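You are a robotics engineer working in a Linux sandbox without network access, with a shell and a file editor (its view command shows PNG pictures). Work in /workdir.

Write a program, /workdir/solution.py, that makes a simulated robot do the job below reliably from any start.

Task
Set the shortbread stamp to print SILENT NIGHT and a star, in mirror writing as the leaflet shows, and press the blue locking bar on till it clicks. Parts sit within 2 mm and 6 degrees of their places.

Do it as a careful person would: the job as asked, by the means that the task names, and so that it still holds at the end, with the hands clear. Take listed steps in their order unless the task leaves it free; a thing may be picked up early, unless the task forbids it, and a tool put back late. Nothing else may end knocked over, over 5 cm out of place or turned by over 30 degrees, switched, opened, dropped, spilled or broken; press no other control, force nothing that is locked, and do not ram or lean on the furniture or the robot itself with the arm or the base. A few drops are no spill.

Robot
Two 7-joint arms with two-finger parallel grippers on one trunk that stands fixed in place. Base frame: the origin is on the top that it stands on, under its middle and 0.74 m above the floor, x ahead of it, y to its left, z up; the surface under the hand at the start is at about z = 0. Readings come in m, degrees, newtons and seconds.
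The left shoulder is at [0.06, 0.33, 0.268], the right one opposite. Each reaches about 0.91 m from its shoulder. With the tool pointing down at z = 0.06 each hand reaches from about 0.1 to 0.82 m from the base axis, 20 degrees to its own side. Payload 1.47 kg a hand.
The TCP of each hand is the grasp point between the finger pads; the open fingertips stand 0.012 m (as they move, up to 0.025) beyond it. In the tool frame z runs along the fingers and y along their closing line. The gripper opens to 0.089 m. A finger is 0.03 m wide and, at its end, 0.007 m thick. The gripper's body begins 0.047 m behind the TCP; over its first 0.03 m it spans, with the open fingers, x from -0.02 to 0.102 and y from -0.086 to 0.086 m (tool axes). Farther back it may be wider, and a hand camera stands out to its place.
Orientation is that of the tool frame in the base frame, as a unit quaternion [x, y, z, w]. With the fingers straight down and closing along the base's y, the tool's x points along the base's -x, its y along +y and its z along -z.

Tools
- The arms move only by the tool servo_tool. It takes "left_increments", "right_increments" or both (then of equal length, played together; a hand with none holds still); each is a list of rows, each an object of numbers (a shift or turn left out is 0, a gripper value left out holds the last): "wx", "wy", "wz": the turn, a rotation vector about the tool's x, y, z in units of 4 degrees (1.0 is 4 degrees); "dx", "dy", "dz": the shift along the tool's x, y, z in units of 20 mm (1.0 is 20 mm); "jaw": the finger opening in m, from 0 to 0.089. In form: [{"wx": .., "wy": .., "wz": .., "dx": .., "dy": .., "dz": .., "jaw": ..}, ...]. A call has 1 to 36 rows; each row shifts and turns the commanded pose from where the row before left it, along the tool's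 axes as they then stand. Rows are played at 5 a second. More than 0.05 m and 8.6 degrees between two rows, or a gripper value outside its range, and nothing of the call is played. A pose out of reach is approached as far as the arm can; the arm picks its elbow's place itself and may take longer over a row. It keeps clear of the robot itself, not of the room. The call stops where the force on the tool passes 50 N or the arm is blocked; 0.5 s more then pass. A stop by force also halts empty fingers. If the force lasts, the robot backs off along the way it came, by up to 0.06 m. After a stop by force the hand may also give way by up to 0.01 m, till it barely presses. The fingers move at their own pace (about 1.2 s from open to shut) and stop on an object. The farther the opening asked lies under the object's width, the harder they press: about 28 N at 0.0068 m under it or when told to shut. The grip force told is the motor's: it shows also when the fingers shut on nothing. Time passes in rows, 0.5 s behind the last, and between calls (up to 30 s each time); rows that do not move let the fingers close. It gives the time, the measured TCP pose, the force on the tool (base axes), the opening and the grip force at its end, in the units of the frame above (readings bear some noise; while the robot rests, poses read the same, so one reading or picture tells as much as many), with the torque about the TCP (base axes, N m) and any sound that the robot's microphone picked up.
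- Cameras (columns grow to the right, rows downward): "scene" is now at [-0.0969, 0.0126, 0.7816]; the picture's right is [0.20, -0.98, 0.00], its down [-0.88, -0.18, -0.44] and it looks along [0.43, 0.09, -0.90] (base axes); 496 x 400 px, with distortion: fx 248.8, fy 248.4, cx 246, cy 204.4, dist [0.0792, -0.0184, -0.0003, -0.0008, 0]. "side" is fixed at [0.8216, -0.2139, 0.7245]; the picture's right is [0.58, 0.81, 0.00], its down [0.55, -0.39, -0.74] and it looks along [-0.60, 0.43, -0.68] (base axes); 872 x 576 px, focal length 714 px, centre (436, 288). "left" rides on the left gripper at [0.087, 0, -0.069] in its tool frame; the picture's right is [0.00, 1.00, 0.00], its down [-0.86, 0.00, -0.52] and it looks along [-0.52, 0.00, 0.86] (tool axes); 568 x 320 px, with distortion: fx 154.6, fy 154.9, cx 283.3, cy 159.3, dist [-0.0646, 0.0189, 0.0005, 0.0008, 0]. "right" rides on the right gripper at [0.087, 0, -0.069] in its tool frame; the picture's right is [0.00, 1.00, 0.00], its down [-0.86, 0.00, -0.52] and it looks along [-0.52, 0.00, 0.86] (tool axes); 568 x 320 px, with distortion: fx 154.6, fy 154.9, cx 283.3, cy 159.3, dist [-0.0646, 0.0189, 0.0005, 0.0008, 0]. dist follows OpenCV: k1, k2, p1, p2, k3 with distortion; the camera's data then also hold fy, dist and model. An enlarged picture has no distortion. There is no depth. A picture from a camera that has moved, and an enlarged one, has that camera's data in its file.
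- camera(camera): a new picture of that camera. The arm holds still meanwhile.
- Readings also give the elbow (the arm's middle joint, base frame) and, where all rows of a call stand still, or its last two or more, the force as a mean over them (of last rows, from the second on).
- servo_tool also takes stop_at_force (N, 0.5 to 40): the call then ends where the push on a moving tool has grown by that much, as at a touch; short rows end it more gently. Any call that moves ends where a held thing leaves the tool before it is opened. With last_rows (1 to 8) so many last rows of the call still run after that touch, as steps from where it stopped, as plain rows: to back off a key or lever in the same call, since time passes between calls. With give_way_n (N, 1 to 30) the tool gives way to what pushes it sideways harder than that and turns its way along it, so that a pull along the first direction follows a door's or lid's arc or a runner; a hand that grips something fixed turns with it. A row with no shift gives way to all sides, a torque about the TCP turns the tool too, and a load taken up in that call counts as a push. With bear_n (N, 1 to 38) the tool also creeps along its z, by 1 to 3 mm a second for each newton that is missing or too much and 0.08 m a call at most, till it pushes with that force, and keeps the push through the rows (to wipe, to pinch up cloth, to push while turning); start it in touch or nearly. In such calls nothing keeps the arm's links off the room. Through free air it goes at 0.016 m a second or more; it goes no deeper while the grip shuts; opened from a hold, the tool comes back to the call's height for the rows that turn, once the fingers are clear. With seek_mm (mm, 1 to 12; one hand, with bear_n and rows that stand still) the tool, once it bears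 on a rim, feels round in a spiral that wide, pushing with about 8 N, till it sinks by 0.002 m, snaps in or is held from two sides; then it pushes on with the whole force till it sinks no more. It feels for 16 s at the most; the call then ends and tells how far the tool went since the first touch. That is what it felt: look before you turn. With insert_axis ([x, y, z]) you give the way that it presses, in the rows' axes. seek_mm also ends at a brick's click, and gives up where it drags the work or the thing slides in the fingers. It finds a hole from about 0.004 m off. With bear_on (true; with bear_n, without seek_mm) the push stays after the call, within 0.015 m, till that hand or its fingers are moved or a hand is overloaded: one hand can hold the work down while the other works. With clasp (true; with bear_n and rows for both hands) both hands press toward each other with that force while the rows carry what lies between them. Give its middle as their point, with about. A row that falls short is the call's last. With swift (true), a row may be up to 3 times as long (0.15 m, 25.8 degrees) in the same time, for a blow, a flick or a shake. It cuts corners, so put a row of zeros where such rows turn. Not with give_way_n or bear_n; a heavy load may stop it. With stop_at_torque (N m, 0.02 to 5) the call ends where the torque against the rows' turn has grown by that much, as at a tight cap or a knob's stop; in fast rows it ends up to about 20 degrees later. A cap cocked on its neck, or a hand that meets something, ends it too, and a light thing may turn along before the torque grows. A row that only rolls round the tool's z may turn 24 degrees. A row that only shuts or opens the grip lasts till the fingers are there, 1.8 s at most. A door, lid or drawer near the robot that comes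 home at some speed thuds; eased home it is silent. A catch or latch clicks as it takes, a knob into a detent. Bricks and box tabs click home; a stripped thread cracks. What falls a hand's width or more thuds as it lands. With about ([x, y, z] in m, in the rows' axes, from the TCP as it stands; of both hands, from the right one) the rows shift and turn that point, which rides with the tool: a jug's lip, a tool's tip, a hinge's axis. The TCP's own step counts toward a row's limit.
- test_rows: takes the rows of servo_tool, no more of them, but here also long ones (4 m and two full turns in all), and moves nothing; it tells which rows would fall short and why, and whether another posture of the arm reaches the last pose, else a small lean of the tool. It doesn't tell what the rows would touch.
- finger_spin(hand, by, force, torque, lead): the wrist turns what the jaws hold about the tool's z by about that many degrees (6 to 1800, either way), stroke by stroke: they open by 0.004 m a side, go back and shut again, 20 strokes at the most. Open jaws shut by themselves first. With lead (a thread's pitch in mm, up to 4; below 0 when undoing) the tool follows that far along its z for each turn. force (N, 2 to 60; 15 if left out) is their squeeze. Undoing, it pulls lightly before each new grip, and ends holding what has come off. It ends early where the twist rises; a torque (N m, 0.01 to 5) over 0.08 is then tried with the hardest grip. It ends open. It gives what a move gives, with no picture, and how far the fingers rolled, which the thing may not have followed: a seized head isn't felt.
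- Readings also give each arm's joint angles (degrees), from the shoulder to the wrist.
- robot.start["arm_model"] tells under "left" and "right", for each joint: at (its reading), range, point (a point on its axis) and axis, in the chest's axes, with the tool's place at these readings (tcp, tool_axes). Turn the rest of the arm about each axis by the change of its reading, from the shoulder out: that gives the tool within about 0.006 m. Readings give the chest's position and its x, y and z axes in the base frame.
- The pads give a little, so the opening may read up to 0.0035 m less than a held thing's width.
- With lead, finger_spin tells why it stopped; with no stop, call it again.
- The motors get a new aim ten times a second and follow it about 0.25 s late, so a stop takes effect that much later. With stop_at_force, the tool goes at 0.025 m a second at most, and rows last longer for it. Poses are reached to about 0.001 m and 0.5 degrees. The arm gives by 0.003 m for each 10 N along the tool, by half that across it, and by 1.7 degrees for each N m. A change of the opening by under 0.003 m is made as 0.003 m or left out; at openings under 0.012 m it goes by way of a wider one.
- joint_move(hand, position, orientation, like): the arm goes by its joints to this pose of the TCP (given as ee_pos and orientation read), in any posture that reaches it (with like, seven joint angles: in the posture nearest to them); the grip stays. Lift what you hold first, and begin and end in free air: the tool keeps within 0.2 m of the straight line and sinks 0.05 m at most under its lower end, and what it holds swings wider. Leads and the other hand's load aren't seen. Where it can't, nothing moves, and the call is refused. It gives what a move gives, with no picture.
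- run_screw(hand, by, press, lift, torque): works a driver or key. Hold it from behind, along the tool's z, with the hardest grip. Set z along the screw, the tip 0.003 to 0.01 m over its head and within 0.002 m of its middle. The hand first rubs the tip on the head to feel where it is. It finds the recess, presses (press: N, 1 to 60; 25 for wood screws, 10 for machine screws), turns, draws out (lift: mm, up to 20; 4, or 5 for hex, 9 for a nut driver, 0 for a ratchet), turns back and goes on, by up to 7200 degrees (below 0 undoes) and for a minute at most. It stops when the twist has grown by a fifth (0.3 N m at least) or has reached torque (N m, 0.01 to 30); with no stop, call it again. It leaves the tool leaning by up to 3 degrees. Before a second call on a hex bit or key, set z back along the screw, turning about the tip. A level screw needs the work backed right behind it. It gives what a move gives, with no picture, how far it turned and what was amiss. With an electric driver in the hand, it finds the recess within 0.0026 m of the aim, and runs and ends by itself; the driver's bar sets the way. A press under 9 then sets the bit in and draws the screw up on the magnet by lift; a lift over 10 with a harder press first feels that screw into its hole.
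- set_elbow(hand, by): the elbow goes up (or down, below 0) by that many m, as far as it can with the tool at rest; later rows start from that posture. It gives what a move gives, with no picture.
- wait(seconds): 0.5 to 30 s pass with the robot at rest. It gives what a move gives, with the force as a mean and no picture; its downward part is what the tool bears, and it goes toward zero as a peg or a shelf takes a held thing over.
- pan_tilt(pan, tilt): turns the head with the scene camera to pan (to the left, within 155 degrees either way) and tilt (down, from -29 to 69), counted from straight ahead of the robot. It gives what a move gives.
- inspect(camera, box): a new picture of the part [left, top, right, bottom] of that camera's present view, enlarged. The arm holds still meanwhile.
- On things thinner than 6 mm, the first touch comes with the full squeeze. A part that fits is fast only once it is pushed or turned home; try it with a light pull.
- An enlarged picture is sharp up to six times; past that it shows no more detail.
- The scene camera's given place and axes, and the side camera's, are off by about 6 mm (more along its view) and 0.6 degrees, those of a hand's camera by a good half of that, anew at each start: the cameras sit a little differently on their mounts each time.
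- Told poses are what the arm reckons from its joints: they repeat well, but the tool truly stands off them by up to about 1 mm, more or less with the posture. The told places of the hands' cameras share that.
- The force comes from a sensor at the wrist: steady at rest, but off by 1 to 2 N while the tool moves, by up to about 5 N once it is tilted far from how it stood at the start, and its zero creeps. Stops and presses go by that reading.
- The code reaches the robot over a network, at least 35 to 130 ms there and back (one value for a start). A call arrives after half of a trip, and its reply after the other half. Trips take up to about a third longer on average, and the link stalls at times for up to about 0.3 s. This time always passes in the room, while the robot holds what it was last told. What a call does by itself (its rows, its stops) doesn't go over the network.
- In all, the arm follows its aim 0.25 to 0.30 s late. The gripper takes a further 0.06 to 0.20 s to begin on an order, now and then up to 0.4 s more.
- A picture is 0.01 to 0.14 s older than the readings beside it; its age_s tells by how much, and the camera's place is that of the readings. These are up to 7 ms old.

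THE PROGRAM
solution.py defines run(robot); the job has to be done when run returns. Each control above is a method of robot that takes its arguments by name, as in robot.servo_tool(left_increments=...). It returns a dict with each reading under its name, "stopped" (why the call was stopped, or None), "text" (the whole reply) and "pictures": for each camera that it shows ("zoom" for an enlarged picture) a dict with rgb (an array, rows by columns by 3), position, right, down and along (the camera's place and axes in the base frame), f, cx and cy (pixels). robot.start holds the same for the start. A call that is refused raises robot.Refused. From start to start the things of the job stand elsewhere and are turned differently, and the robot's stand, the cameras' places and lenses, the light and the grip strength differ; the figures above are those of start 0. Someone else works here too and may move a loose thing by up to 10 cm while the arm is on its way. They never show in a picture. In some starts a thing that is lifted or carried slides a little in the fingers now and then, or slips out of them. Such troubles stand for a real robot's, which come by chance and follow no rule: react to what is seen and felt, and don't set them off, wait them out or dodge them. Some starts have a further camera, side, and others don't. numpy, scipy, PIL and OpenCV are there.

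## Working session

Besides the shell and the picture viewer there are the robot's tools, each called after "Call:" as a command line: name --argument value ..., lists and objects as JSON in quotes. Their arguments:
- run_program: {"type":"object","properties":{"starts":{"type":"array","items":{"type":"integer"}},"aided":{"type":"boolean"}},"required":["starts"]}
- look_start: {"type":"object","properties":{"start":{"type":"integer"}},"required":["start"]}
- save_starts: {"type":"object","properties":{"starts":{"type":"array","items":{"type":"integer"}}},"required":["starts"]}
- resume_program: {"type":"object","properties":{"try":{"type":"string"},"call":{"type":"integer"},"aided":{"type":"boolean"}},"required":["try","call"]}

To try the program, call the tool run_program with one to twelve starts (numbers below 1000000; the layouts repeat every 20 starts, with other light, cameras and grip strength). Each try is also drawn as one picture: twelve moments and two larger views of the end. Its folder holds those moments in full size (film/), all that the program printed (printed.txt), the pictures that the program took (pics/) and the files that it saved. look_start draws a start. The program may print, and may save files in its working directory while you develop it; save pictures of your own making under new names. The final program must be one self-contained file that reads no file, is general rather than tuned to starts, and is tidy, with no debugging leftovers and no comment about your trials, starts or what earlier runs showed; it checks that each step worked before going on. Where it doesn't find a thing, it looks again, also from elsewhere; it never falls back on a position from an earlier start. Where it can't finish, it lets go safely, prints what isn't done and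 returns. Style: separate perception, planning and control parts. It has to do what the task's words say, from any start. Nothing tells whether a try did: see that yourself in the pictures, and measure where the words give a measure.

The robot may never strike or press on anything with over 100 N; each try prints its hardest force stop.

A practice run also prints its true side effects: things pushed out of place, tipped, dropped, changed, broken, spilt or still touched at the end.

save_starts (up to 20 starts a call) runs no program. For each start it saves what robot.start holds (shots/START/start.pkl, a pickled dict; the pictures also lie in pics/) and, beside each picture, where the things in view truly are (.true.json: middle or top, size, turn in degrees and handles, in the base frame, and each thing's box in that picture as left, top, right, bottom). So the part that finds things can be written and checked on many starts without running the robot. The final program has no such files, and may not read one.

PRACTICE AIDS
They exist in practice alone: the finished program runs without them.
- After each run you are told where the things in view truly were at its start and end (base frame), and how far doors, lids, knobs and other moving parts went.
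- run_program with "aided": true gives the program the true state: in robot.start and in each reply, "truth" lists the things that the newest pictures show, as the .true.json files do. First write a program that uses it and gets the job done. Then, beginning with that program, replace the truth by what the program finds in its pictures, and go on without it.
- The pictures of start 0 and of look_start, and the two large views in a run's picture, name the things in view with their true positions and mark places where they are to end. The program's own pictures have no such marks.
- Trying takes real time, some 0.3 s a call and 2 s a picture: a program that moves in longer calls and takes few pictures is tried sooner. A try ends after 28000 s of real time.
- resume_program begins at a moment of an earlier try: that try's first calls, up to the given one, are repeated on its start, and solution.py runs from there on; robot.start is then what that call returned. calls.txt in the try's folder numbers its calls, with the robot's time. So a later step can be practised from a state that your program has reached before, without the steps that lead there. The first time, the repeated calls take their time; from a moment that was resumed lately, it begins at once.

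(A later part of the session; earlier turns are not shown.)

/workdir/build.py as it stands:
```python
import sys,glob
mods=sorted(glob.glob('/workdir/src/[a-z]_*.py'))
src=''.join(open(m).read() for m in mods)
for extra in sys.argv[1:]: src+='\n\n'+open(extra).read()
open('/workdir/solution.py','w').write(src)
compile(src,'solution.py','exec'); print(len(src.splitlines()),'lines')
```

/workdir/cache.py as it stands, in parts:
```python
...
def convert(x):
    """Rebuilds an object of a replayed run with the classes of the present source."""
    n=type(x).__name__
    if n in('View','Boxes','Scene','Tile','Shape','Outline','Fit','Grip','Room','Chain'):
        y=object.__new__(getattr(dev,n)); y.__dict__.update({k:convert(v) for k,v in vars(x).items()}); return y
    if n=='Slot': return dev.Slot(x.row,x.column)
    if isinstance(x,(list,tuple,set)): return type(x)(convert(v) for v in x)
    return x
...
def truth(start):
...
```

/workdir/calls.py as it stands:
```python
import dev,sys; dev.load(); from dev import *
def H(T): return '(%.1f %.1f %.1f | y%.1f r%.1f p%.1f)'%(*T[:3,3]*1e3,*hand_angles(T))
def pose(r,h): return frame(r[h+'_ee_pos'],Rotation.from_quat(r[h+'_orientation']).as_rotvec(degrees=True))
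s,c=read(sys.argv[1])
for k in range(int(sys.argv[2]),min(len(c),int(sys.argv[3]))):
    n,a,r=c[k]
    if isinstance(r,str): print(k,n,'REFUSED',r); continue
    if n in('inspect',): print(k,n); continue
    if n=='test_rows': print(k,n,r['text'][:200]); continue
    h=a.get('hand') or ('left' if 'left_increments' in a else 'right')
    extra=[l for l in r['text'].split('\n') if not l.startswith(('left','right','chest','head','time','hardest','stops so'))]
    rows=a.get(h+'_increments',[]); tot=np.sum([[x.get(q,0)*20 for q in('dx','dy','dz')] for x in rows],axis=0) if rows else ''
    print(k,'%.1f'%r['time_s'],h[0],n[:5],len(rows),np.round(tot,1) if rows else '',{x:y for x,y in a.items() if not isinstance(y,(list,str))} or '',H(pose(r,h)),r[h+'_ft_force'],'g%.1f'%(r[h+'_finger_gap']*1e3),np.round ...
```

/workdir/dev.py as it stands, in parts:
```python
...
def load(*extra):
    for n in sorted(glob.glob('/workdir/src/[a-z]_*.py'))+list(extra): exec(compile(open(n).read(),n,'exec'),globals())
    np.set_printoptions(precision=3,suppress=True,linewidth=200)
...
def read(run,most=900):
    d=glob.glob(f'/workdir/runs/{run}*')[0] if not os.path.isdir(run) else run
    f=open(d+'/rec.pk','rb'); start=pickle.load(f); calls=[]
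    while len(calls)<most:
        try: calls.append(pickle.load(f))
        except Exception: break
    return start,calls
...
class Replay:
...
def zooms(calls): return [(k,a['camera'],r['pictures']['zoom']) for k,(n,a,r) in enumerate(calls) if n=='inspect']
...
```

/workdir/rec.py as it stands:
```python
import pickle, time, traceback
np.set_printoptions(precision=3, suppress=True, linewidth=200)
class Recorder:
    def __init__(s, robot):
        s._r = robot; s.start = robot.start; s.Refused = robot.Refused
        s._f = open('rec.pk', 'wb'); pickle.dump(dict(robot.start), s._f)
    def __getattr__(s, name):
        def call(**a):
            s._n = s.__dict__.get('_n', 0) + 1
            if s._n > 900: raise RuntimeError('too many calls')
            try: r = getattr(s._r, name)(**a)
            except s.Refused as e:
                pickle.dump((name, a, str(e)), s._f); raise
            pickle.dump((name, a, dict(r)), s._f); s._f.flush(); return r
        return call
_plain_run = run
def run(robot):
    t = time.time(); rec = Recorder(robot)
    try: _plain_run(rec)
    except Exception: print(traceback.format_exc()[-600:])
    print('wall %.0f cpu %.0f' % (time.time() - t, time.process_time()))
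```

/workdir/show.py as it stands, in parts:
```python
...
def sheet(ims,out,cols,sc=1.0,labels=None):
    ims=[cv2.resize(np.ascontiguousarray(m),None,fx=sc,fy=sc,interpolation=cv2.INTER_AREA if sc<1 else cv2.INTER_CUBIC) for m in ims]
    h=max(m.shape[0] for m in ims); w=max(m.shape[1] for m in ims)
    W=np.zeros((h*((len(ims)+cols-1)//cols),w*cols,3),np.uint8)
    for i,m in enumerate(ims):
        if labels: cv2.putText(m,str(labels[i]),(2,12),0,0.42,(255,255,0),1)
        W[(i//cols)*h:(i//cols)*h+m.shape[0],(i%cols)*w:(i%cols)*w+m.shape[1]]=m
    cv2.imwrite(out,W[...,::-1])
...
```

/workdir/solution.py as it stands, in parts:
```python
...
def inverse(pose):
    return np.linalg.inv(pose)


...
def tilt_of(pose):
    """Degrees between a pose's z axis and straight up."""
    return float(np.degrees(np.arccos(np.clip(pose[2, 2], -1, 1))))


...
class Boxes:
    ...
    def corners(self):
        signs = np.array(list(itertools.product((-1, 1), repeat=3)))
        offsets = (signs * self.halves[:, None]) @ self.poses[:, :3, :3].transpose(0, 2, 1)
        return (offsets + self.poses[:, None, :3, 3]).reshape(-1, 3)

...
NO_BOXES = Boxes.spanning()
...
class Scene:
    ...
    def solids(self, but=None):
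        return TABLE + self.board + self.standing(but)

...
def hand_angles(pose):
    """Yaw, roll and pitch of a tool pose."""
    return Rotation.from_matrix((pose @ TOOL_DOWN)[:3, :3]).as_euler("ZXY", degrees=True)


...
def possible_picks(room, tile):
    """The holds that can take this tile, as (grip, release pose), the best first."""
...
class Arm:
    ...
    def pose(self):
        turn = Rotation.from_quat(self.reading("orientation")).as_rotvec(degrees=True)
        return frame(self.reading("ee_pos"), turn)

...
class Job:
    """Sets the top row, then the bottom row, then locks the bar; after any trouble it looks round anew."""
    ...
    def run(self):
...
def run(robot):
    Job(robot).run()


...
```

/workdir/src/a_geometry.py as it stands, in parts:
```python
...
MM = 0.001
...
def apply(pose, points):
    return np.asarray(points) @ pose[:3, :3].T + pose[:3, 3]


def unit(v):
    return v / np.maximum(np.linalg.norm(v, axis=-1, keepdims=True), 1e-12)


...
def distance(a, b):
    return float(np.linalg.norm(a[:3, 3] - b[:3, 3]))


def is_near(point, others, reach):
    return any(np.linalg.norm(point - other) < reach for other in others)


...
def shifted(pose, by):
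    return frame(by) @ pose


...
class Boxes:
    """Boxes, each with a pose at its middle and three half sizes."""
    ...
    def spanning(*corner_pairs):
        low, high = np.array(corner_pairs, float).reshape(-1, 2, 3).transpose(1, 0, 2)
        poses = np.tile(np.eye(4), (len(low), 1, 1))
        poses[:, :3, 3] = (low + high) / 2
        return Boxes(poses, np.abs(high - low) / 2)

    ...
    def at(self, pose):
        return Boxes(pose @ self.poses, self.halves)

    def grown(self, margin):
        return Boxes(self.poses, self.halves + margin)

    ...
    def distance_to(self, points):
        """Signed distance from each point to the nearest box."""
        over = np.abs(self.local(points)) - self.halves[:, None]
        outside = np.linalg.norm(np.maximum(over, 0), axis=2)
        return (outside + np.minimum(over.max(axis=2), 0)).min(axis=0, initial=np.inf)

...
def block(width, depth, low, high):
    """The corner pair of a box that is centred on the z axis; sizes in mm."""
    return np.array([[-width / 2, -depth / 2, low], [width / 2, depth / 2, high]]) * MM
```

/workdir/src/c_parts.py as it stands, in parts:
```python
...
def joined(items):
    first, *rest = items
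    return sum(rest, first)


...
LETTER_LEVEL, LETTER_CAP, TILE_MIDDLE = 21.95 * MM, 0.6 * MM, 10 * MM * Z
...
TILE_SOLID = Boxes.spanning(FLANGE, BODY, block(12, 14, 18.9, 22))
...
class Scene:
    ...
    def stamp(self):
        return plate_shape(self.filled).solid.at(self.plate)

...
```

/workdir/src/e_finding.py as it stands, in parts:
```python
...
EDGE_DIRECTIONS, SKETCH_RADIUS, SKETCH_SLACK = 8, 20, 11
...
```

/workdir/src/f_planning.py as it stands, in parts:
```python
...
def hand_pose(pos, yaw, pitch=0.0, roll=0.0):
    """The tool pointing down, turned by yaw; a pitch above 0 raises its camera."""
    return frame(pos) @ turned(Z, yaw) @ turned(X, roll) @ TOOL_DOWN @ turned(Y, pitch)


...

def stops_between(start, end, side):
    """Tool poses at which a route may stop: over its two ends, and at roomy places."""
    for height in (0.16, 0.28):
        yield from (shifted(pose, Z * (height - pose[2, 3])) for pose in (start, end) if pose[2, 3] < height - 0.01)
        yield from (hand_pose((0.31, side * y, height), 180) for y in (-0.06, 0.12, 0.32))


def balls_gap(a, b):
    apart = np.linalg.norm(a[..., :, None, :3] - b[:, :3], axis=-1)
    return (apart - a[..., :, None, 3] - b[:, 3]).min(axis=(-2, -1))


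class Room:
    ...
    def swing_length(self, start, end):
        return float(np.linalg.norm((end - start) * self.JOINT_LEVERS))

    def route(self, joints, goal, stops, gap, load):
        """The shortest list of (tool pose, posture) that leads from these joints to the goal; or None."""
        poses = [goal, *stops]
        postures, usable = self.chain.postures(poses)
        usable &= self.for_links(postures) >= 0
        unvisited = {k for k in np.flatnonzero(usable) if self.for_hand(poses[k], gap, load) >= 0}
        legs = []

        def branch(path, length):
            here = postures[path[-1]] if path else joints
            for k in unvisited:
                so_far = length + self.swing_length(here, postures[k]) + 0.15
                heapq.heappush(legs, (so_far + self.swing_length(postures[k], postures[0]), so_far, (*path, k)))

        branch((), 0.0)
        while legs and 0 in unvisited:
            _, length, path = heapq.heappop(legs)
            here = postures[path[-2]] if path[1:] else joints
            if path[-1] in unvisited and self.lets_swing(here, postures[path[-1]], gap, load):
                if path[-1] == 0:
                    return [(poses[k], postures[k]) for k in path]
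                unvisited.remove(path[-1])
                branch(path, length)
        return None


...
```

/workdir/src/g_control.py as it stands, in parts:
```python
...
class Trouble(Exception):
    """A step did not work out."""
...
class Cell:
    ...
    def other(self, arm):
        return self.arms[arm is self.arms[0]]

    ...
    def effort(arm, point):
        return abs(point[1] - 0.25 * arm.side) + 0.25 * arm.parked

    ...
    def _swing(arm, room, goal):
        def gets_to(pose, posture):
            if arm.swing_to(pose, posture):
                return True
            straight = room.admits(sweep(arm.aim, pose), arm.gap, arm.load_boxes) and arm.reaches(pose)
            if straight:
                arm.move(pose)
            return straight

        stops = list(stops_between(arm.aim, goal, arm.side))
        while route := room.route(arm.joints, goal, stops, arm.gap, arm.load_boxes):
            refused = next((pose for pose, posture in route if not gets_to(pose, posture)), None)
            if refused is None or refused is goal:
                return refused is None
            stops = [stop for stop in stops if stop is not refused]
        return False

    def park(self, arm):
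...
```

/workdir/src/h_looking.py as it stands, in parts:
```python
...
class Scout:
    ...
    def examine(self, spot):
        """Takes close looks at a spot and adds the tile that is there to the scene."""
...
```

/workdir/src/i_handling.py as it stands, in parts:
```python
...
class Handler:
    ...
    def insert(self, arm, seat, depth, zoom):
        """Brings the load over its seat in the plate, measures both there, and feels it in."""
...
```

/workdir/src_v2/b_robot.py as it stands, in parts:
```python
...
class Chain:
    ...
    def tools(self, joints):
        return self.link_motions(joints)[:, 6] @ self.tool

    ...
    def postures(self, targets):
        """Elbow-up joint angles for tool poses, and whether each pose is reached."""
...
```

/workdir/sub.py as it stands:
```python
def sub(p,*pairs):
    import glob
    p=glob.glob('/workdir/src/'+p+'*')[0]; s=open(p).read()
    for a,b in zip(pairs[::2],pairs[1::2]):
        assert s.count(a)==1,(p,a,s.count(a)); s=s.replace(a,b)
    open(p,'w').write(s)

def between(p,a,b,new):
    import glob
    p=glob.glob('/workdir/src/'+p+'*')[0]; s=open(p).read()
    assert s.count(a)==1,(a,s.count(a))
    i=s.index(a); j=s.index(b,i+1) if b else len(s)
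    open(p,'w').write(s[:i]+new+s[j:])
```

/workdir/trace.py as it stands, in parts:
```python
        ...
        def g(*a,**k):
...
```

```bash
cd /workdir && time Q=direct_move python3 trace.py 017_start13 0 400 | cut -c1-220
```

```text
 17   31s fit_mount n4 rms 0.33
 34   55s fit_mount n4 rms 0.20
 41   62s find_bar (421 124 10.5 | h99 t3)
 41   62s find_tiles EGHIIJLNNOSTTY doubtful [(145, -9), (382, 90), (158, -31), (377, 162)] clutter 0
 45   81s study_tile [378. 163.  22.] -> None
 47   87s study_tile [378. 163.  22.] -> None
 51   96s study_tile [382.  91.  22.] -> None
 53  105s study_tile [382.  91.  22.] -> None
 57  114s study_tile [146. -10.  22.] -> None (147 -5 11.7 | h-147 t98)
 61  121s study_tile [158. -31.  22.] -> None
 63  131s study_tile [158. -31.  22.] -> None
 65  138s track_tile T (290 266 10.0 | h-3 t0) [ 0.5 -0.2 -0. ]
 72  146s track_held [-2.1  0.2 -1.2  0.  -0.2  0.1]
 76  152s feel_toward l short 5.6 stopped in row 6 (left
 77  155s feel_in l True [-0.1  0.1 -1.3] gap 18.8
 82  160s track_tile E (395 331 10.0 | h-10 t0) [0.4 0.2 0.2]
 89  167s track_held [-0.1  0.3 -0.  -0.   0.2 -0.1]
 93  171s feel_toward l short 6.4 stopped in row 5 (left
 94  175s feel_in l True [-0.1 -0.2 -0.1] gap 18.8
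 99  179s track_tile I (379 371 10.0 | h-1 t0) [0.6 0.1 1. ]
106  186s track_held [-0.3  0.6  0.  -0.1 -0.3 -0.1]
110  191s feel_toward l short 7.6 stopped in row 4 (left
114  204s feel_in l True [0.  2.2 0.5] gap 18.8
117  207s track_plate s0.96 n348 [-2.8 -0.4  0.5]
120  213s track_tile N (408 -181 10.0 | h93 t0) [-1.5  0.3 -0.1]
127  221s track_held [ 0.1 -0.6 -0.2  0.1  0.3  0.1]
131  229s feel_in r True [-0.1  0.1 -0.4] gap 18.8
136  234s track_tile S (304 -181 10.0 | h-61 t0) [-0.2 -0.7  0.7]
143  241s track_held [-0.  -0.1 -0.2  0.   0.6  0. ]
147  247s feel_toward r short 6.5 stopped in row 5 (righ
151  260s feel_in r False [0.9 0.3 5.9] gap 18.8
153  262s track_held [ 0.1  0.7 -0.3 -0.  -0.1  0. ]
157  267s feel_in r True [-0.2 -0.  -0.7] gap 18.8
160  270s turning_move L (201 362 10.0 | h30 t0) pick (217 371 41 | y-150 r-0 p-15) w19 down (312 377 46 | y-150 r0 p-5) tile (302 371 11.9 | h30 t10)
163  280s track_tile L (201 362 10.0 | h30 t0) [-0.2  0.4 -0.6]
177  295s track_tile L (300 371 10.0 | h30 t0) [ 0.2 -0.1 -0.2]
184  302s track_held [-1.8  0.1 -3.2 -0.  -0.4 -0. ]
188  308s feel_in l True [ 0.2 -0.3 -0.6] gap 18.8
193  313s track_tile H (298 440 10.0 | h115 t0) [ 0.1 -0.2  0.5]
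200  321s track_held [-0.6 -0.3 -3.2  0.   0.2 -0. ]
204  326s feel_toward l short 7.0 stopped in row 5 (left
205  329s feel_in l True [ 0.2 -0.4  0.5] gap 18.8
210  334s track_tile G (424 -34 10.0 | h122 t0) [-1.3  0.2 -0.6]
217  343s track_held [-1.2 -0.  -0.9 -0.  -0.6  0. ]
221  349s feel_toward l short 5.7 stopped in row 6 (left
222  352s feel_in l True [-0.3  0.  -0.7] gap 18.8
228  360s track_tile N (192 -134 10.0 | h88 t0) [0.4 0.4 0.1]
235  367s track_held [-0.3 -0.5  0.1  0.1  0.1  0.1]
239  373s feel_toward r short 6.3 stopped in row 5 (righ
240  376s feel_in r True [-0.2  0.  -0.2] gap 18.8
243  379s turning_move None (147 -5 11.7 | h-147 t98) None
243  379s turning_move None (147 -5 11.7 | h-147 t98) None
243  379s turning_move I (246 332 10.0 | h111 t0) pick (251 319 42 | y-69 r0 p15) w19 down (307 318 42 | y-60 r0 p15) tile (300 330 10.0 | h120 t0)
247  389s track_tile I (246 332 10.0 | h111 t0) [ 0.6  0.3 -0.1]
261  404s track_tile I (300 330 10.0 | h120 t0) [0.5 0.2 0.1]
268  411s track_held [ 0.3 -0.1  0.1  0.  -0.3  0. ]
272  415s feel_toward l short 7.0 stopped in row 4 (left
274  422s feel_in l True [-0.7 -0.1  1.7] gap 18.8
277  425s turning_move None (147 -5 11.7 | h-147 t98) None
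277  425s turning_move None (147 -5 11.7 | h-147 t98) None
277  425s turning_move T (343 452 10.0 | h169 t0) pick (342 444 42 | y-101 r-0 p0) w18 down (300 312 42 | y-90 r0 p-0) tile (300 320 10.0 | h-180 t0)
279  429s track_tile T (343 452 10.0 | h169 t0) [ 0.1 -0.4  0.3]
295  450s track_tile T (300 320 10.0 | h-180 t0) [-1.2  1.9  0.2]
302  458s track_held [ 0.1  0.1 -0.3 -0.   0.1  0. ]
306  464s feel_toward r short 6.7 stopped in row 6 (righ
309  474s feel_in r True [-0.9  0.1  2.2] gap 18.8
312  477s turning_move None (147 -5 11.7 | h-147 t98) None
312  477s turning_move None (147 -5 11.7 | h-147 t98) None
312  477s >>> Trouble: no way was found to set *.
335  503s find_bar (422 125 6.6 | h99 t4)
335  503s find_tiles JOY doubtful [(145, -9), (382, 90), (157, -32), (378, 162)] clutter 0
339  520s study_tile [378. 162.  22.] -> None
341  525s study_tile [378. 162.  22.] -> None
345  534s study_tile [382.  91.  22.] -> None
347  543s study_tile [382.  91.  22.] -> None
351  552s study_tile [146. -10.  22.] -> None (147 -5 11.7 | h-146 t98)
355  559s study_tile [158. -33.  22.] -> None
357  568s study_tile [158. -33.  22.] -> None
357  568s turning_move None (147 -5 11.7 | h-146 t98) None
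357  568s turning_move None (147 -5 11.7 | h-146 t98) None
357  568s >>> Trouble: no way was found to set *.
376  588s find_bar (422 122 7.2 | h99 t3)
376  588s find_tiles JOY doubtful [(378, 163), (145, -10), (381, 90), (157, -33)] clutter 0
380  604s study_tile [158. -33.  22.] -> None
382  609s study_tile [158. -33.  22.] -> None
386  616s study_tile [145. -10.  22.] -> None (148 -6 11.7 | h-146 t98)
390  625s study_tile [382.  90.  22.] -> None
392  634s study_tile [382.  90.  22.] -> None
397  651s study_tile [378. 163.  22.] -> None
399  656s study_tile [378. 163.  22.] -> None
399  656s turning_move None (148 -6 11.7 | h-146 t98) None
399  656s turning_move None (148 -6 11.7 | h-146 t98) None
399  656s >>> Trouble: no way was found to set *.
real	4m20.462s
user	4m34.602s
sys	0m2.395s
```

```bash
cd /workdir && cat > /tmp/a.py <<'EOF'
import sys; sys.path.insert(0,'/workdir')
import dev; dev.load(); from dev import *
start,calls=read('017_start13',64)
Z_=zooms(calls)
ims=[]
for k,c,p in Z_:
    if 42<=k<=63:
        im=p['rgb'].copy(); cv2.putText(im,str(k),(5,20),0,0.7,(255,255,0),2); ims.append(im)
print(len(ims),ims[0].shape)
sheet(ims,4)
EOF
cat show.py; python3 /tmp/a.py
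```

```text
import sys,pickle,numpy as np,cv2
def sheet(ims,out,cols,sc=1.0,labels=None):
    ims=[cv2.resize(np.ascontiguousarray(m),None,fx=sc,fy=sc,interpolation=cv2.INTER_AREA if sc<1 else cv2.INTER_CUBIC) for m in ims]
    h=max(m.shape[0] for m in ims); w=max(m.shape[1] for m in ims)
    W=np.zeros((h*((len(ims)+cols-1)//cols),w*cols,3),np.uint8)
    for i,m in enumerate(ims):
        if labels: cv2.putText(m,str(labels[i]),(2,12),0,0.42,(255,255,0),1)
        W[(i//cols)*h:(i//cols)*h+m.shape[0],(i%cols)*w:(i%cols)*w+m.shape[1]]=m
    cv2.imwrite(out,W[...,::-1])
if __name__=='__main__':
    V=[v for f in sys.argv[4:] for v in pickle.load(open(f,'rb'))['views'] if any(v['kind'].startswith(k) for k in sys.argv[1].split(','))]
    sheet([v['pic']['rgb'] for v in V],'pics/m.png',int(sys.argv[2]),float(sys.argv[3]),[v['kind'] for v in V])
11 (319, 568, 3)Traceback (most recent call last):
  File "/tmp/a.py", line 10, in <module>
    sheet(ims,4)
    ~~~~~^^^^^^^
TypeError: sheet() missing 1 required positional argument: 'cols'
```

```bash
cd /workdir && sed -i "s/sheet(ims,4)/sheet(ims,'pics\/m.png',4,0.8)/" /tmp/a.py && python3 /tmp/a.py
```

```text
11 (319, 568, 3)
```

View /workdir/pics/m.png

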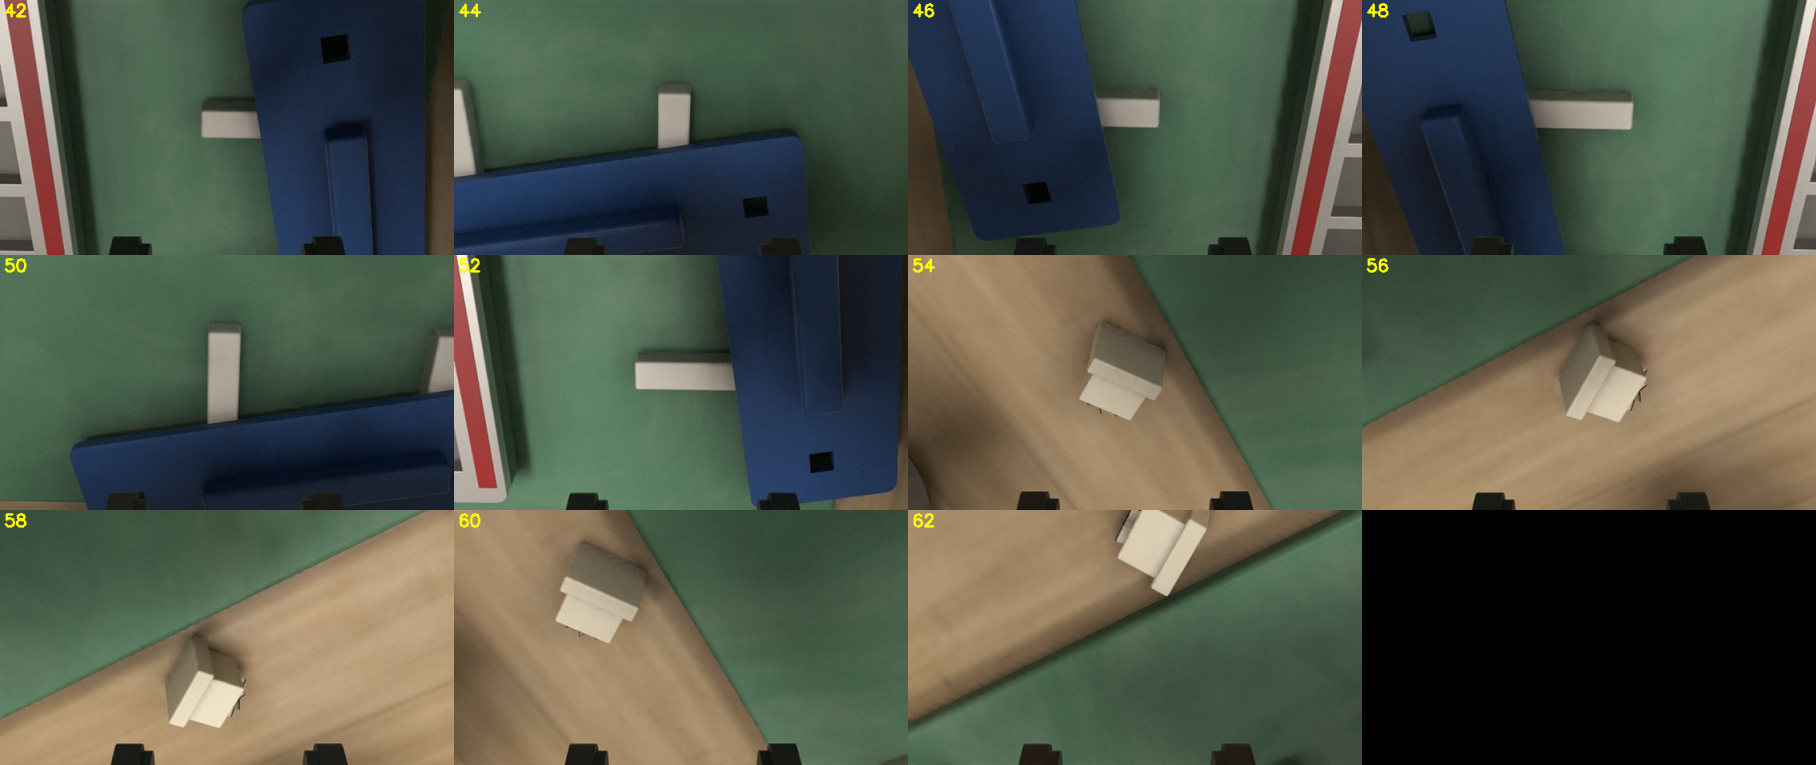

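```bash
cd /workdir && cat > state.py <<'EOF'
"""state(run, k): the job object of a run as it stands when call k is about to be made."""
import sys,types,pickle,os,dev
from cache import convert
def state(run,k):
    f=f'/workdir/runs/{run}/state{k}.pk'
    start=dev.read(run,0)[0]
    if not os.path.exists(f):
        m=types.ModuleType('sol'); sys.modules['sol']=m; ns=m.__dict__
        exec(compile(open(f'/workdir/runs/{run}/solution.py').read(),'sol.py','exec'),ns)
        r=dev.Replay(f'/workdir/runs/{run}'); r.calls=r.calls[:k]
        job=ns['Job'](r)
        try: job.run()
        except dev.Diverged as e: print('stopped',e)
        c=job.cell
        pickle.dump((convert(job.scene),{k:v for k,v in c.link.readings.items() if k!='pictures'},c.avoided,[(a.mount_error,a.white,a.aim) for a in c.arms]),open(f,'wb'))
    scene,readings,avoided,arms=pickle.load(open(f,'rb'))
    class R: pass
    R.start=start; R.Refused=Exception
    job=dev.Job(R); job.scene.__dict__.update(vars(scene)); job.cell.link.readings.update(readings); job.cell.avoided+=avoided
    for a,(e,w,aim) in zip(job.cell.arms,arms): a.mount_error,a.white,a.aim,a.calibrated=e,w,aim,True
    return job
EOF
cat > /tmp/a.py <<'EOF'
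import sys; sys.path.insert(0,'/workdir')
import dev; dev.load(); from dev import *
from state import state
job=state('017_start13',65); s=job.scene
tile=[t for t in s.tiles if not t.upright][0]
print(tile.pose, s.board.corners()[[1,3,5,7]], s.clutter.poses[:,:3,3])
for clutter in (s.clutter,NO_BOXES):
  s.clutter=clutter
  for arm in job.cell.arms:
    room=job.cell.room(arm,s.solids(but=tile))
    t=time.time(); P=list(itertools.islice(possible_picks(room,tile),5))
    print(arm.name,len(P),[np.round(hand_angles(tile.pose@g.tool)) for g,r in P],[round(tilt_of(r@inverse(g.tool))) for g,r in P],time.time()-t)
EOF
time python3 /tmp/a.py
```

```text
stopped end
[[-0.123 -0.551 -0.826  0.147]
 [-0.08   0.835 -0.545 -0.005]
 [ 0.989 -0.001 -0.147  0.012]
 [ 0.     0.     0.     1.   ]] [[ 0.436 -0.223  0.01 ]
 [ 0.157 -0.217  0.01 ]
 [ 0.449  0.473  0.01 ]
 [ 0.17   0.479  0.01 ]] [[ 0.378  0.163  0.022]
 [ 0.382  0.091  0.022]
 [ 0.158 -0.031  0.022]]
right 0 [] [] 1.3789303302764893
left 0 [] [] 0.08619475364685059
right 5 [array([33., -0., -8.]), array([33., -0., -8.]), array([33., -0., -8.]), array([33., -0., -8.]), array([33., -0., -8.])] [30, 38, 30, 30, 38] 0.05099773406982422
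left 5 [array([33., -0., -8.]), array([33., -0., -8.]), array([33., -0., -8.]), array([33., -0.,  7.]), array([-147.,    0.,   -7.])] [30, 38, 38, 101, 101] 0.07873249053955078
real	0m35.670s
user	0m37.767s
sys	0m0.494s
```

```bash
cd /workdir && cat > /tmp/p.py <<'EOF'
from sub import sub,between
sub('h_','''        for spot in sorted(doubtful, key=lambda spot: self.cell.effort(arms[1], spot)):
            self.examine(spot)
''','''        doubtful.sort(key=lambda spot: self.cell.effort(arms[1], spot))
        scene.clutter += clutter_at([spot for spot in doubtful if not self.examine(spot)], scene)
''','''"""Takes close looks at a spot and adds the tile that is there to the scene."""''','''"""Takes close looks at a spot and adds the tile that is there to the scene; False if there is none."""''',
'''        known = [other.middle for other in scene.tiles]
        if tile and not is_near(tile.middle, known, 0.015):
            scene.tiles.append(tile)
        elif not is_near(spot, known, 0.022) and scene.stamp().distance_to(spot[None])[0] > 0.012:
            scene.clutter += Boxes.spanning(block(24, 24, -12, 12) + spot)
''','''        if tile and not is_near(tile.middle, [other.middle for other in scene.tiles], 0.015):
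            scene.tiles.append(tile)
        return tile is not None
''')
sub('e_','''EDGE_DIRECTIONS, SKETCH_RADIUS''','''def clutter_at(spots, scene):
    """Boxes for the spots on the board that neither a known tile nor the stamp accounts for."""
    inner = scene.board.grown(np.array([-5 * MM, -5 * MM, 0.05]))
    known = joined([scene.stamp()] + [TILE_SOLID.at(tile.pose) for tile in scene.tiles])
    return Boxes.spanning(*(block(24, 24, -12, 12) + spot for spot in spots
                            if inner.distance_to(spot[None])[0] < 0 and known.distance_to(spot[None])[0] > 0.018))


EDGE_DIRECTIONS, SKETCH_RADIUS''')
sub('j_','''                        self.scout.examine(apply(down @ inverse(grip.tool), TILE_MIDDLE))
''','''                        if not self.scout.examine(apply(down @ inverse(grip.tool), TILE_MIDDLE)):
                            raise Trouble("a tile is not where it was put down")
''')
EOF
python3 /tmp/p.py; (Q=direct_move python3 trace.py 017_start2 | cut -c1-200 > /tmp/t2.txt &  Q=direct_move python3 trace.py 017_start3 | cut -c1-200 > /tmp/t3.txt; wait); grep -v -e "track_tile" -e "feel_toward" /tmp/t2.txt; echo; cat /tmp/t3.txt
```

```text
 16   32s fit_mount n4 rms 0.28
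 33   56s fit_mount n4 rms 0.13
 40   63s find_bar (407 129 25.8 | h76 t4)
 40   63s find_tiles *EGHIIJLNNOTY doubtful [(170, -36), (135, -169)] clutter 2
 47   84s study_tile [ 135. -169.   22.] -> None (142 -171 12.9 | h79 t101)
 56   97s track_held [-0.   0.5 -0.5 -0.1  0.5 -0.1]
 60  104s feel_in r True [ 0.3  0.1 -0.6] gap 19.1
 72  118s track_held [-0.2 -0.4 -0.3  0.1  0.8  0.2]
 77  126s feel_in r True [ 0.4  0.1 -0.1] gap 18.8
 91  144s track_held [ 0.6 -0.7 -0.7  0.  -0.5  0.1]
 95  151s feel_in l True [-0.  -0.  -1.1] gap 18.8
107  166s track_held [ 0.3 -0.8 -0.5  0.   0.4  0. ]
112  174s feel_in l True [ 0.1  0.1 -0.9] gap 19.1
124  186s track_held [-0.3  0.4 -0.6  0.   0.2 -0. ]
128  192s feel_in l True [ 0.2  0.1 -0.7] gap 18.8
131  194s turning_move None (142 -171 12.9 | h79 t101) pick (124 -168 33 | y169 r0 p41) w22 down (246 -140 43 | y180 r0 p-22) tile (236 -140 17.4 | h90 t38)
141  211s swing_to r REFUSED from (123 -168 93 | y170 r0 p41) to (310 -120 160 | y180 r0 p-0)
142  211s swing_to r REFUSED from (123 -168 93 | y170 r0 p41) to (257 -140 160 | y180 r0 p-22)
143  211s swing_to r REFUSED from (123 -168 93 | y170 r0 p41) to (310 -120 280 | y180 r0 p-0)
145  213s swing_to r REFUSED from (123 -168 160 | y170 r0 p41) to (257 -140 93 | y180 r0 p-22)
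145  213s _go right FAILED from (123 -168 160 | y170 r0 p41) j7 138 to (257 -140 93 | y180 r0 p-22)
145  213s >>> Trouble: the right arm found no way to its work.
172  243s find_bar (410 130 19.1 | h76 t5)
172  243s find_tiles *GHIJNOY doubtful [(170, -35), (134, -168)] clutter 2
179  261s study_tile [ 135. -168.   22.] -> None (141 -171 12.9 | h80 t101)
179  261s turning_move None (141 -171 12.9 | h80 t101) pick (123 -167 33 | y170 r0 p41) w22 down (236 -130 43 | y180 r0 p-22) tile (226 -130 17.4 | h90 t38)
197  290s study_tile [ 220. -130.   25.] -> S (232 -130 10.0 | h-90 t0)
207  301s track_held [ 0.1 -0.6 -0.5  0.1  0.8  0.1]
212  309s feel_in r True [ 0.3 -0.5  0.1] gap 18.8
224  324s track_held [-0.1  0.5 -0.6  0.  -0.3  0.1]
228  331s feel_in r True [ 0.3  0.2 -0.6] gap 18.8
240  343s track_held [ 0.2 -0.5 -0.5  0.  -0.6 -0. ]
244  351s feel_in r True [ 0.1  0.4 -0.5] gap 18.8
256  366s track_held [-0.3 -0.6 -1.4  0.   0.1  0.1]
261  376s feel_in r True [-0.1  0.2 -1. ] gap 18.8
275  394s track_held [ 0.2  0.6 -0.3 -0.  -0.7 -0.1]
279  401s feel_in l True [ 0.  -0.5 -0.1] gap 18.8
291  413s track_held [-0.4  0.3 -0.1 -0.1 -0.8  0.3]
295  420s feel_in l True [ 0.3 -0.6 -0.1] gap 19.1
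298  422s turning_move I (224 311 10.0 | h70 t0) pick (222 312 46 | y160 r-0 p-15) w18 down (295 313 48 | y150 r0 p-5) tile (302 309 12.1 | h60 t10)
321  451s track_held [ 0.6  0.5 -0.3 -0.   0.2 -0. ]
325  456s feel_in l True [ 0.3 -0.4 -0. ] gap 18.8
334  466s track_bar s0.77 n215 (410 130 19.1 | h76 t5) [-0.5 -0.7 -3.4 -0.3  0.8  0.1]
341  473s track_held [ 0.3  0.8 -0.8  0.  -1.2  0. ]
345  480s feel_in l True [-0.3 -0.9  1.3] gap 11.9
353  496s >>> The stamp is set and its bar has clicked home.

 17   34s fit_mount n4 rms 0.12
 34   59s fit_mount n4 rms 0.13
 41   66s find_bar (400 53 15.4 | h88 t2)
 41   66s find_tiles *EGHIJLNNOTTY doubtful [(310, 57), (154, -116), (282, 56), (316, -17), (287, -19), (255, 54), (177, 302)] clutter 2
 47   85s study_tile [311.  57.  22.] -> None
 49   91s study_tile [311.  57.  22.] -> None
 53   98s study_tile [283.  56.  22.] -> None
 55  104s study_tile [283.  56.  22.] -> None
 59  113s study_tile [255.  54.  22.] -> None
 61  119s study_tile [255.  54.  22.] -> None
 65  128s study_tile [316. -17.  22.] -> None
 67  135s study_tile [316. -17.  22.] -> None
 71  143s study_tile [288. -19.  22.] -> None
 73  149s study_tile [288. -19.  22.] -> None
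 78  161s study_tile [ 154. -116.   22.] -> S (155 -117 7.2 | h-87 t36)
 80  166s track_tile E (414 243 10.0 | h-126 t0) [0.2 0.8 0.3]
 87  175s track_held [ 0.2  0.7 -2.5  0.  -0.8 -0. ]
 91  181s feel_toward l short 6.4 stopped in row 5 (left
 92  184s feel_in l True [-0.4 -0.1 -0.3] gap 18.7
 97  190s track_tile I (317 297 10.0 | h147 t0) [-0.9  0.5 -0.7]
104  198s track_held [-0.1 -0.7 -0.9  0.  -0.4  0.1]
108  204s feel_toward l short 5.8 stopped in row 5 (left
109  207s feel_in l True [ 0.   0.1 -1. ] gap 18.7
114  212s track_tile L (261 193 10.0 | h62 t0) [-0.4 -0.3  0.4]
121  219s track_held [-0.   0.4  0.1 -0.1 -0.9 -0. ]
125  223s feel_toward l short 4.6 stopped in row 6 (left
126  227s feel_in l True [ 0.2 -0.  -0.2] gap 18.7
131  232s track_tile T (405 166 10.0 | h99 t0) [-0.   0.2 -0.3]
138  239s track_held [-2.2  1.  -0.4  0.   0.4  0.2]
142  245s feel_in l True [-0.1 -0.4 -0.1] gap 18.7
148  253s track_tile N (424 -227 10.0 | h101 t0) [-1.8 -0.3 -0.6]
154  261s swing_to r other posture [-30.   0.  30.  -0.   0.   0.  -0.]
155  261s track_held [-0.8 -0.2  0.2 -0.1 -0.5  0.2]
159  266s feel_in r True [ 0.6 -0.1 -0.2] gap 18.7
162  269s turning_move S (155 -117 7.2 | h-87 t36) pick (139 -118 35 | y-177 r-0 p36) w18 down (314 -150 42 | y180 r0 p-0) tile (310 -150 10.0 | h-90 t0)
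165  275s track_tile S (155 -117 7.2 | h-87 t36) [-0.3  1.2 -0.1]
180  296s track_tile S (310 -149 10.0 | h90 t0) [-0.7  0.  -0.4]
187  304s track_held [-0.5 -0.5  0.1 -0.  -0.1  0.1]
191  309s feel_in r True [-0.3  0.2  0. ] gap 18.7
196  314s track_tile N (374 -188 10.0 | h176 t0) [-1.1  1.1 -0.2]
203  320s track_held [ 0.1 -0.2  0.1 -0.1 -0.6  0.2]
207  326s feel_in r True [ 0.1  0.4 -0.1] gap 18.7
212  330s track_tile * (227 -124 10.0 | h-9 t0) [ 1.1 -0.6  0.6]
219  336s track_held [ 0.1  0.5 -0.4 -0.   0.6 -0.1]
223  341s feel_toward r short 6.2 stopped in row 5 (righ
224  344s feel_in r True [ 0.3  0.2 -1. ] gap 19.1
227  347s track_plate s0.83 n169 [ 0.1  0.  -0.1]
229  352s track_tile G (429 -84 10.0 | h-11 t0) [ 0.9 -1.  -0.5]
236  358s track_held [ 0.1  0.9 -0.2 -0.1 -0.8  0.1]
240  364s feel_toward r short 6.2 stopped in row 5 (righ
241  367s feel_in r True [ 0.  -0.7 -0. ] gap 18.7
247  376s track_tile H (336 378 10.0 | h105 t0) [-0.3  0.2  0.4]
254  384s track_held [-0.4  0.5  0.3  0.   0.4  0.1]
258  390s feel_toward l short 6.7 stopped in row 5 (left
260  396s feel_in l True [ 0.3 -0.1  0. ] gap 19.1
263  399s turning_move I (176 304 10.0 | h15 t0) pick (178 304 48 | y-165 r0 p-30) w19 down (298 299 50 | y-150 r0 p-20) tile (302 301 11.9 | h30 t10)
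265  404s track_tile I (176 304 10.0 | h15 t0) [ 0.4 -0.4 -0.2]
279  421s track_tile I (301 301 10.0 | h-150 t0) [ 0.2 -0.1 -0.2]
286  428s track_held [ 0.5 -0.9 -3.  -0.  -0.2  0. ]
290  435s feel_in l True [ 0.2 -0.4 -0.4] gap 18.7
293  438s turning_move T (274 390 10.0 | h-107 t0) pick (282 387 42 | y-17 r0 p0) w18 down (307 356 42 | y-30 r0 p-0) tile (300 360 10.0 | h-120 t0)
295  441s track_tile T (274 390 10.0 | h-107 t0) [ 0.8  0.2 -0.3]
301  448s >>> Trouble: the left arm did not get through: stopped (left hand): the held thing left the tool; the commanded pose is now the measured one.
322  467s find_bar (400 52 16.8 | h89 t1)
322  467s find_tiles JOTY doubtful [(160, 66)] clutter 4
326  487s study_tile [160.  66.  22.] -> None
328  493s study_tile [160.  66.  22.] -> None
332  504s track_tile T (300 367 10.0 | h-118 t0) [-0.4  0.2 -0.2]
339  513s track_held [ 1.6  0.8 -0.9 -0.  -0.   0. ]
343  520s feel_in l True [-0.   0.2 -1.4] gap 19.1
346  522s is_seated T NO
346  522s >>> Trouble: tile T is not seen to sit in its pocket.
365  540s find_bar (400 52 17.6 | h89 t1)
365  540s find_tiles JOY doubtful [] clutter 3
371  555s track_bar s0.89 n213 (400 52 17.6 | h89 t1) [-1.4 -0.8 -0.4  1.4  0.2  0.1]
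378  563s track_held [-0.8 -0.5 -5.3  0.  -0.4  0.2]
382  568s feel_toward r short 8.4 stopped in row 10 (rig
383  572s feel_in r True [ 0.3 -0.2  1.4] gap 11.9
391  591s >>> The stamp is set and its bar has clicked home.
```

```bash
cd /workdir && python3 calls.py 017_start2 138 150 400; python3 calls.py 017_start2 184 190 300
```

```text
138 210.1 r servo 1 [0. 0. 0.]  (123.5 -168.4 33.1 | y170.2 r0.3 p40.2) [0.1, 0.1, 0.0] g22.0 [109, -16, -3, 176, -48, 52, 158] 
139 211.2 r servo 3 [ 38.8   0.5 -45.6]  (123.1 -168.1 93.6 | y170.3 r0.2 p40.7) [0.1, -0.1, 0.0] g22.0 [114, -35, -2, 176, -38, 69, 146] 
140 joint_move REFUSED it found no way there; nothing moved
141 joint_move REFUSED it found no way there; nothing moved
142 joint_move REFUSED it found no way there; nothing moved
143 213.0 r joint 0   (123.0 -168.1 160.2 | y170.1 r0.2 p40.8) [0.2, -0.1, -0.5] g22.0 [119, -48, -3, 171, -34, 86, 138] 
144 joint_move REFUSED it found no way there; nothing moved
145 214.3 r joint 0   (104.6 -164.6 93.2 | y170.1 r0.2 p40.8) [0.2, 0.1, -0.3] g22.0 [117, -32, -1, 174, -34, 69, 148] 
146 215.5 r servo 3 [-24.1  -0.3  40.2]  (112.1 -166.7 46.8 | y170.3 r0.6 p40.6) [0.0, 0.2, 0.0] g22.0 [112, -19, -1, 175, -42, 56, 155] 
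147 218.0 r servo 9 [-0.7 -0.2 18.7] {'stop_at_force': 3} (122.4 -168.0 32.9 | y170.4 r0.6 p40.6) [0.1, -0.1, 0.5] g22.0 [109, -15, -2, 176, -48, 52, 158] stopped in row 9 (right hand): the force on the tool changed by as much as was asked; the commanded pose now lies on the row's line, as far along as the tool got
148 219.2 r servo 1 [0. 0. 0.]  (122.4 -168.0 32.9 | y170.4 r0.6 p40.6) [-0.1, -0.3, 0.0] g32.8 [109, -15, -2, 176, -48, 52, 158] 
149 221.1 r servo 7 [ 21.5   0.3 -55.1]  (102.7 -164.8 88.6 | y170.4 r0.6 p40.4) [0.4, -0.2, -0.1] g32.8 [115, -30, 2, 174, -34, 67, 148] 
184 272.6 r servo 5 [ 0.1  0.1 18. ] {'stop_at_force': 5} (122.0 -167.9 32.3 | y170.5 r0.5 p40.7) [0.1, 0.0, 0.1] g32.8 [103, -15, 5, 176, -46, 51, 157] 
185 274.4 r servo 1 [-0.  0.  0.]  (121.7 -167.5 32.4 | y170.5 r0.5 p40.6) [0.1, 0.1, -0.1] g22.0 [103, -15, 5, 176, -46, 51, 157] 
186 275.6 r servo 3 [ 39.3   0.7 -45.2]  (123.0 -168.3 93.3 | y170.8 r0.4 p40.3) [0.0, -0.1, -0.1] g22.0 [110, -36, 3, 177, -35, 68, 142] 
187 278.5 r joint 0   (310.6 -120.5 160.4 | y-179.9 r-0.1 p-0.1) [0.2, -0.2, 0.0] g22.0 [39, -23, 1, 151, 1, 52, 39] 
188 279.7 r joint 0   (247.0 -130.2 92.7 | y179.8 r0.0 p-21.9) [-0.1, -0.1, -0.4] g22.0 [41, -11, -4, 152, 15, 57, 28] 
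189 280.7 r servo 2 [ 8.4  0.  32.8]  (241.9 -130.6 60.0 | y179.8 r0.0 p-21.8) [0.1, 0.2, -0.1] g22.0 [42, -6, -4, 154, 17, 50, 26] 
```

```bash
cd /workdir && cat > /tmp/p.py <<'EOF'
from sub import sub,between
between('f_','def stops_between(','def balls_gap(','''def stops_between(start, end, shoulder):
    """Tool poses at which a route may stop: over its two ends, out from the shoulder, and at roomy places."""
    for pose in (start, end):
        outward = (pose[:3, 3] - shoulder) * (1, 1, 0)
        if np.linalg.norm(outward) < 0.25:
            yield shifted(pose, 0.28 * unit(outward) - outward)
    for height in (0.16, 0.28):
        yield from (shifted(pose, Z * (height - pose[2, 3])) for pose in (start, end) if pose[2, 3] < height - 0.01)
        yield from (hand_pose((0.31, np.sign(shoulder[1]) * y, height), 180) for y in (-0.06, 0.12, 0.32))


''')
sub('f_','''    def route(self, joints, goal, stops, gap, load):
        """The shortest list of (tool pose, posture) that leads from these joints to the goal; or None."""
''','''    def route(self, joints, goal, stops, gap, load, barred):
        """The shortest list of (tool pose, posture) from these joints to the goal, by no barred leg; or None."""
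''','''            here = postures[path[-1]] if path else joints
            for k in unvisited:
                so_far = length + self.swing_length(here, postures[k]) + 0.15
                heapq.heappush(legs, (so_far + self.swing_length(postures[k], postures[0]), so_far, (*path, k)))
''','''            here = postures[path[-1]] if path else joints
            place = self.chain.tools(here[None])[0]
            for k in unvisited:
                if not any(end is poses[k] and distance(start, place) < 0.015 for start, end in barred):
                    so_far = length + self.swing_length(here, postures[k]) + 0.15
                    heapq.heappush(legs, (so_far + self.swing_length(postures[k], postures[0]), so_far, (*path, k)))
''')
sub('g_','''        stops = list(stops_between(arm.aim, goal, arm.side))
        while route := room.route(arm.joints, goal, stops, arm.gap, arm.load_boxes):
            refused = next((pose for pose, posture in route if not gets_to(pose, posture)), None)
            if refused is None or refused is goal:
                return refused is None
            stops = [stop for stop in stops if stop is not refused]
        return False
''','''        stops, barred = list(stops_between(arm.aim, goal, arm.chain.shoulder)), []
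        while len(barred) < 10 and (route := room.route(arm.joints, goal, stops, arm.gap, arm.load_boxes, barred)):
            refused = next((pose for pose, posture in route if not gets_to(pose, posture)), None)
            if refused is None:
                return True
            barred.append((arm.aim, refused))
        return False
''')
EOF
python3 /tmp/p.py; python3 build.py rec.py; python3 - <<'EOF'
import dev; dev.load(); from dev import *
import json,glob
from cache import truth
for s in range(20):
    T=truth(s)
    odd=[(n,np.round(p*1e3).astype(int).tolist()) for n,p in T if abs(p[2]-0.021)>0.0006]
    xs=[p[0] for n,p in T]; ys=[p[1] for n,p in T]
    print(s,len(T),'x %.3f %.3f y %.3f %.3f'%(min(xs),max(xs),min(ys),max(ys)),odd)
EOF
```

```text
2194 lines
0 13 x 0.155 0.415 y -0.223 0.468 [('S', [155, -120, 17]), ('N', [304, -223, 10])]
1 13 x 0.190 0.413 y -0.385 0.252 []
2 14 x 0.132 0.401 y -0.269 0.361 [('S', [132, -170, 11])]
3 13 x 0.148 0.430 y -0.229 0.388 [('S', [148, -118, 15])]
4 13 x 0.130 0.391 y -0.277 0.416 [('H', [241, 416, 15]), ('*', [130, -135, 10])]
5 12 x 0.150 0.417 y -0.339 0.310 [('L', [150, 183, 15]), ('H', [156, 223, 17])]
6 14 x 0.145 0.387 y -0.426 0.269 [('L', [145, 215, 15]), ('N', [312, -426, 10])]
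7 14 x 0.135 0.438 y -0.359 0.203 [('H', [138, 129, 11]), ('*', [135, -156, 11])]
8 14 x 0.167 0.417 y -0.196 0.449 []
9 12 x 0.139 0.443 y -0.428 0.241 [('L', [149, 188, 15]), ('I', [139, 135, 11]), ('*', [194, -428, 11])]
10 14 x 0.139 0.434 y -0.346 0.311 [('*', [139, -186, 10])]
11 14 x 0.140 0.407 y -0.251 0.376 [('S', [140, -121, 10])]
12 14 x 0.161 0.415 y -0.285 0.329 []
13 13 x 0.138 0.424 y -0.183 0.451 [('*', [138, -12, 10])]
14 13 x 0.156 0.408 y -0.291 0.365 [('S', [156, -51, 17])]
15 13 x 0.183 0.419 y -0.288 0.426 [('I', [250, 426, 10])]
16 13 x 0.132 0.436 y -0.379 0.319 [('H', [233, 319, 15]), ('T', [132, 127, 10])]
17 13 x 0.203 0.471 y -0.345 0.311 [('E', [471, 146, 11])]
18 13 x 0.183 0.433 y -0.361 0.223 []
19 13 x 0.133 0.418 y -0.241 0.381 [('I', [133, -67, 10])]
```

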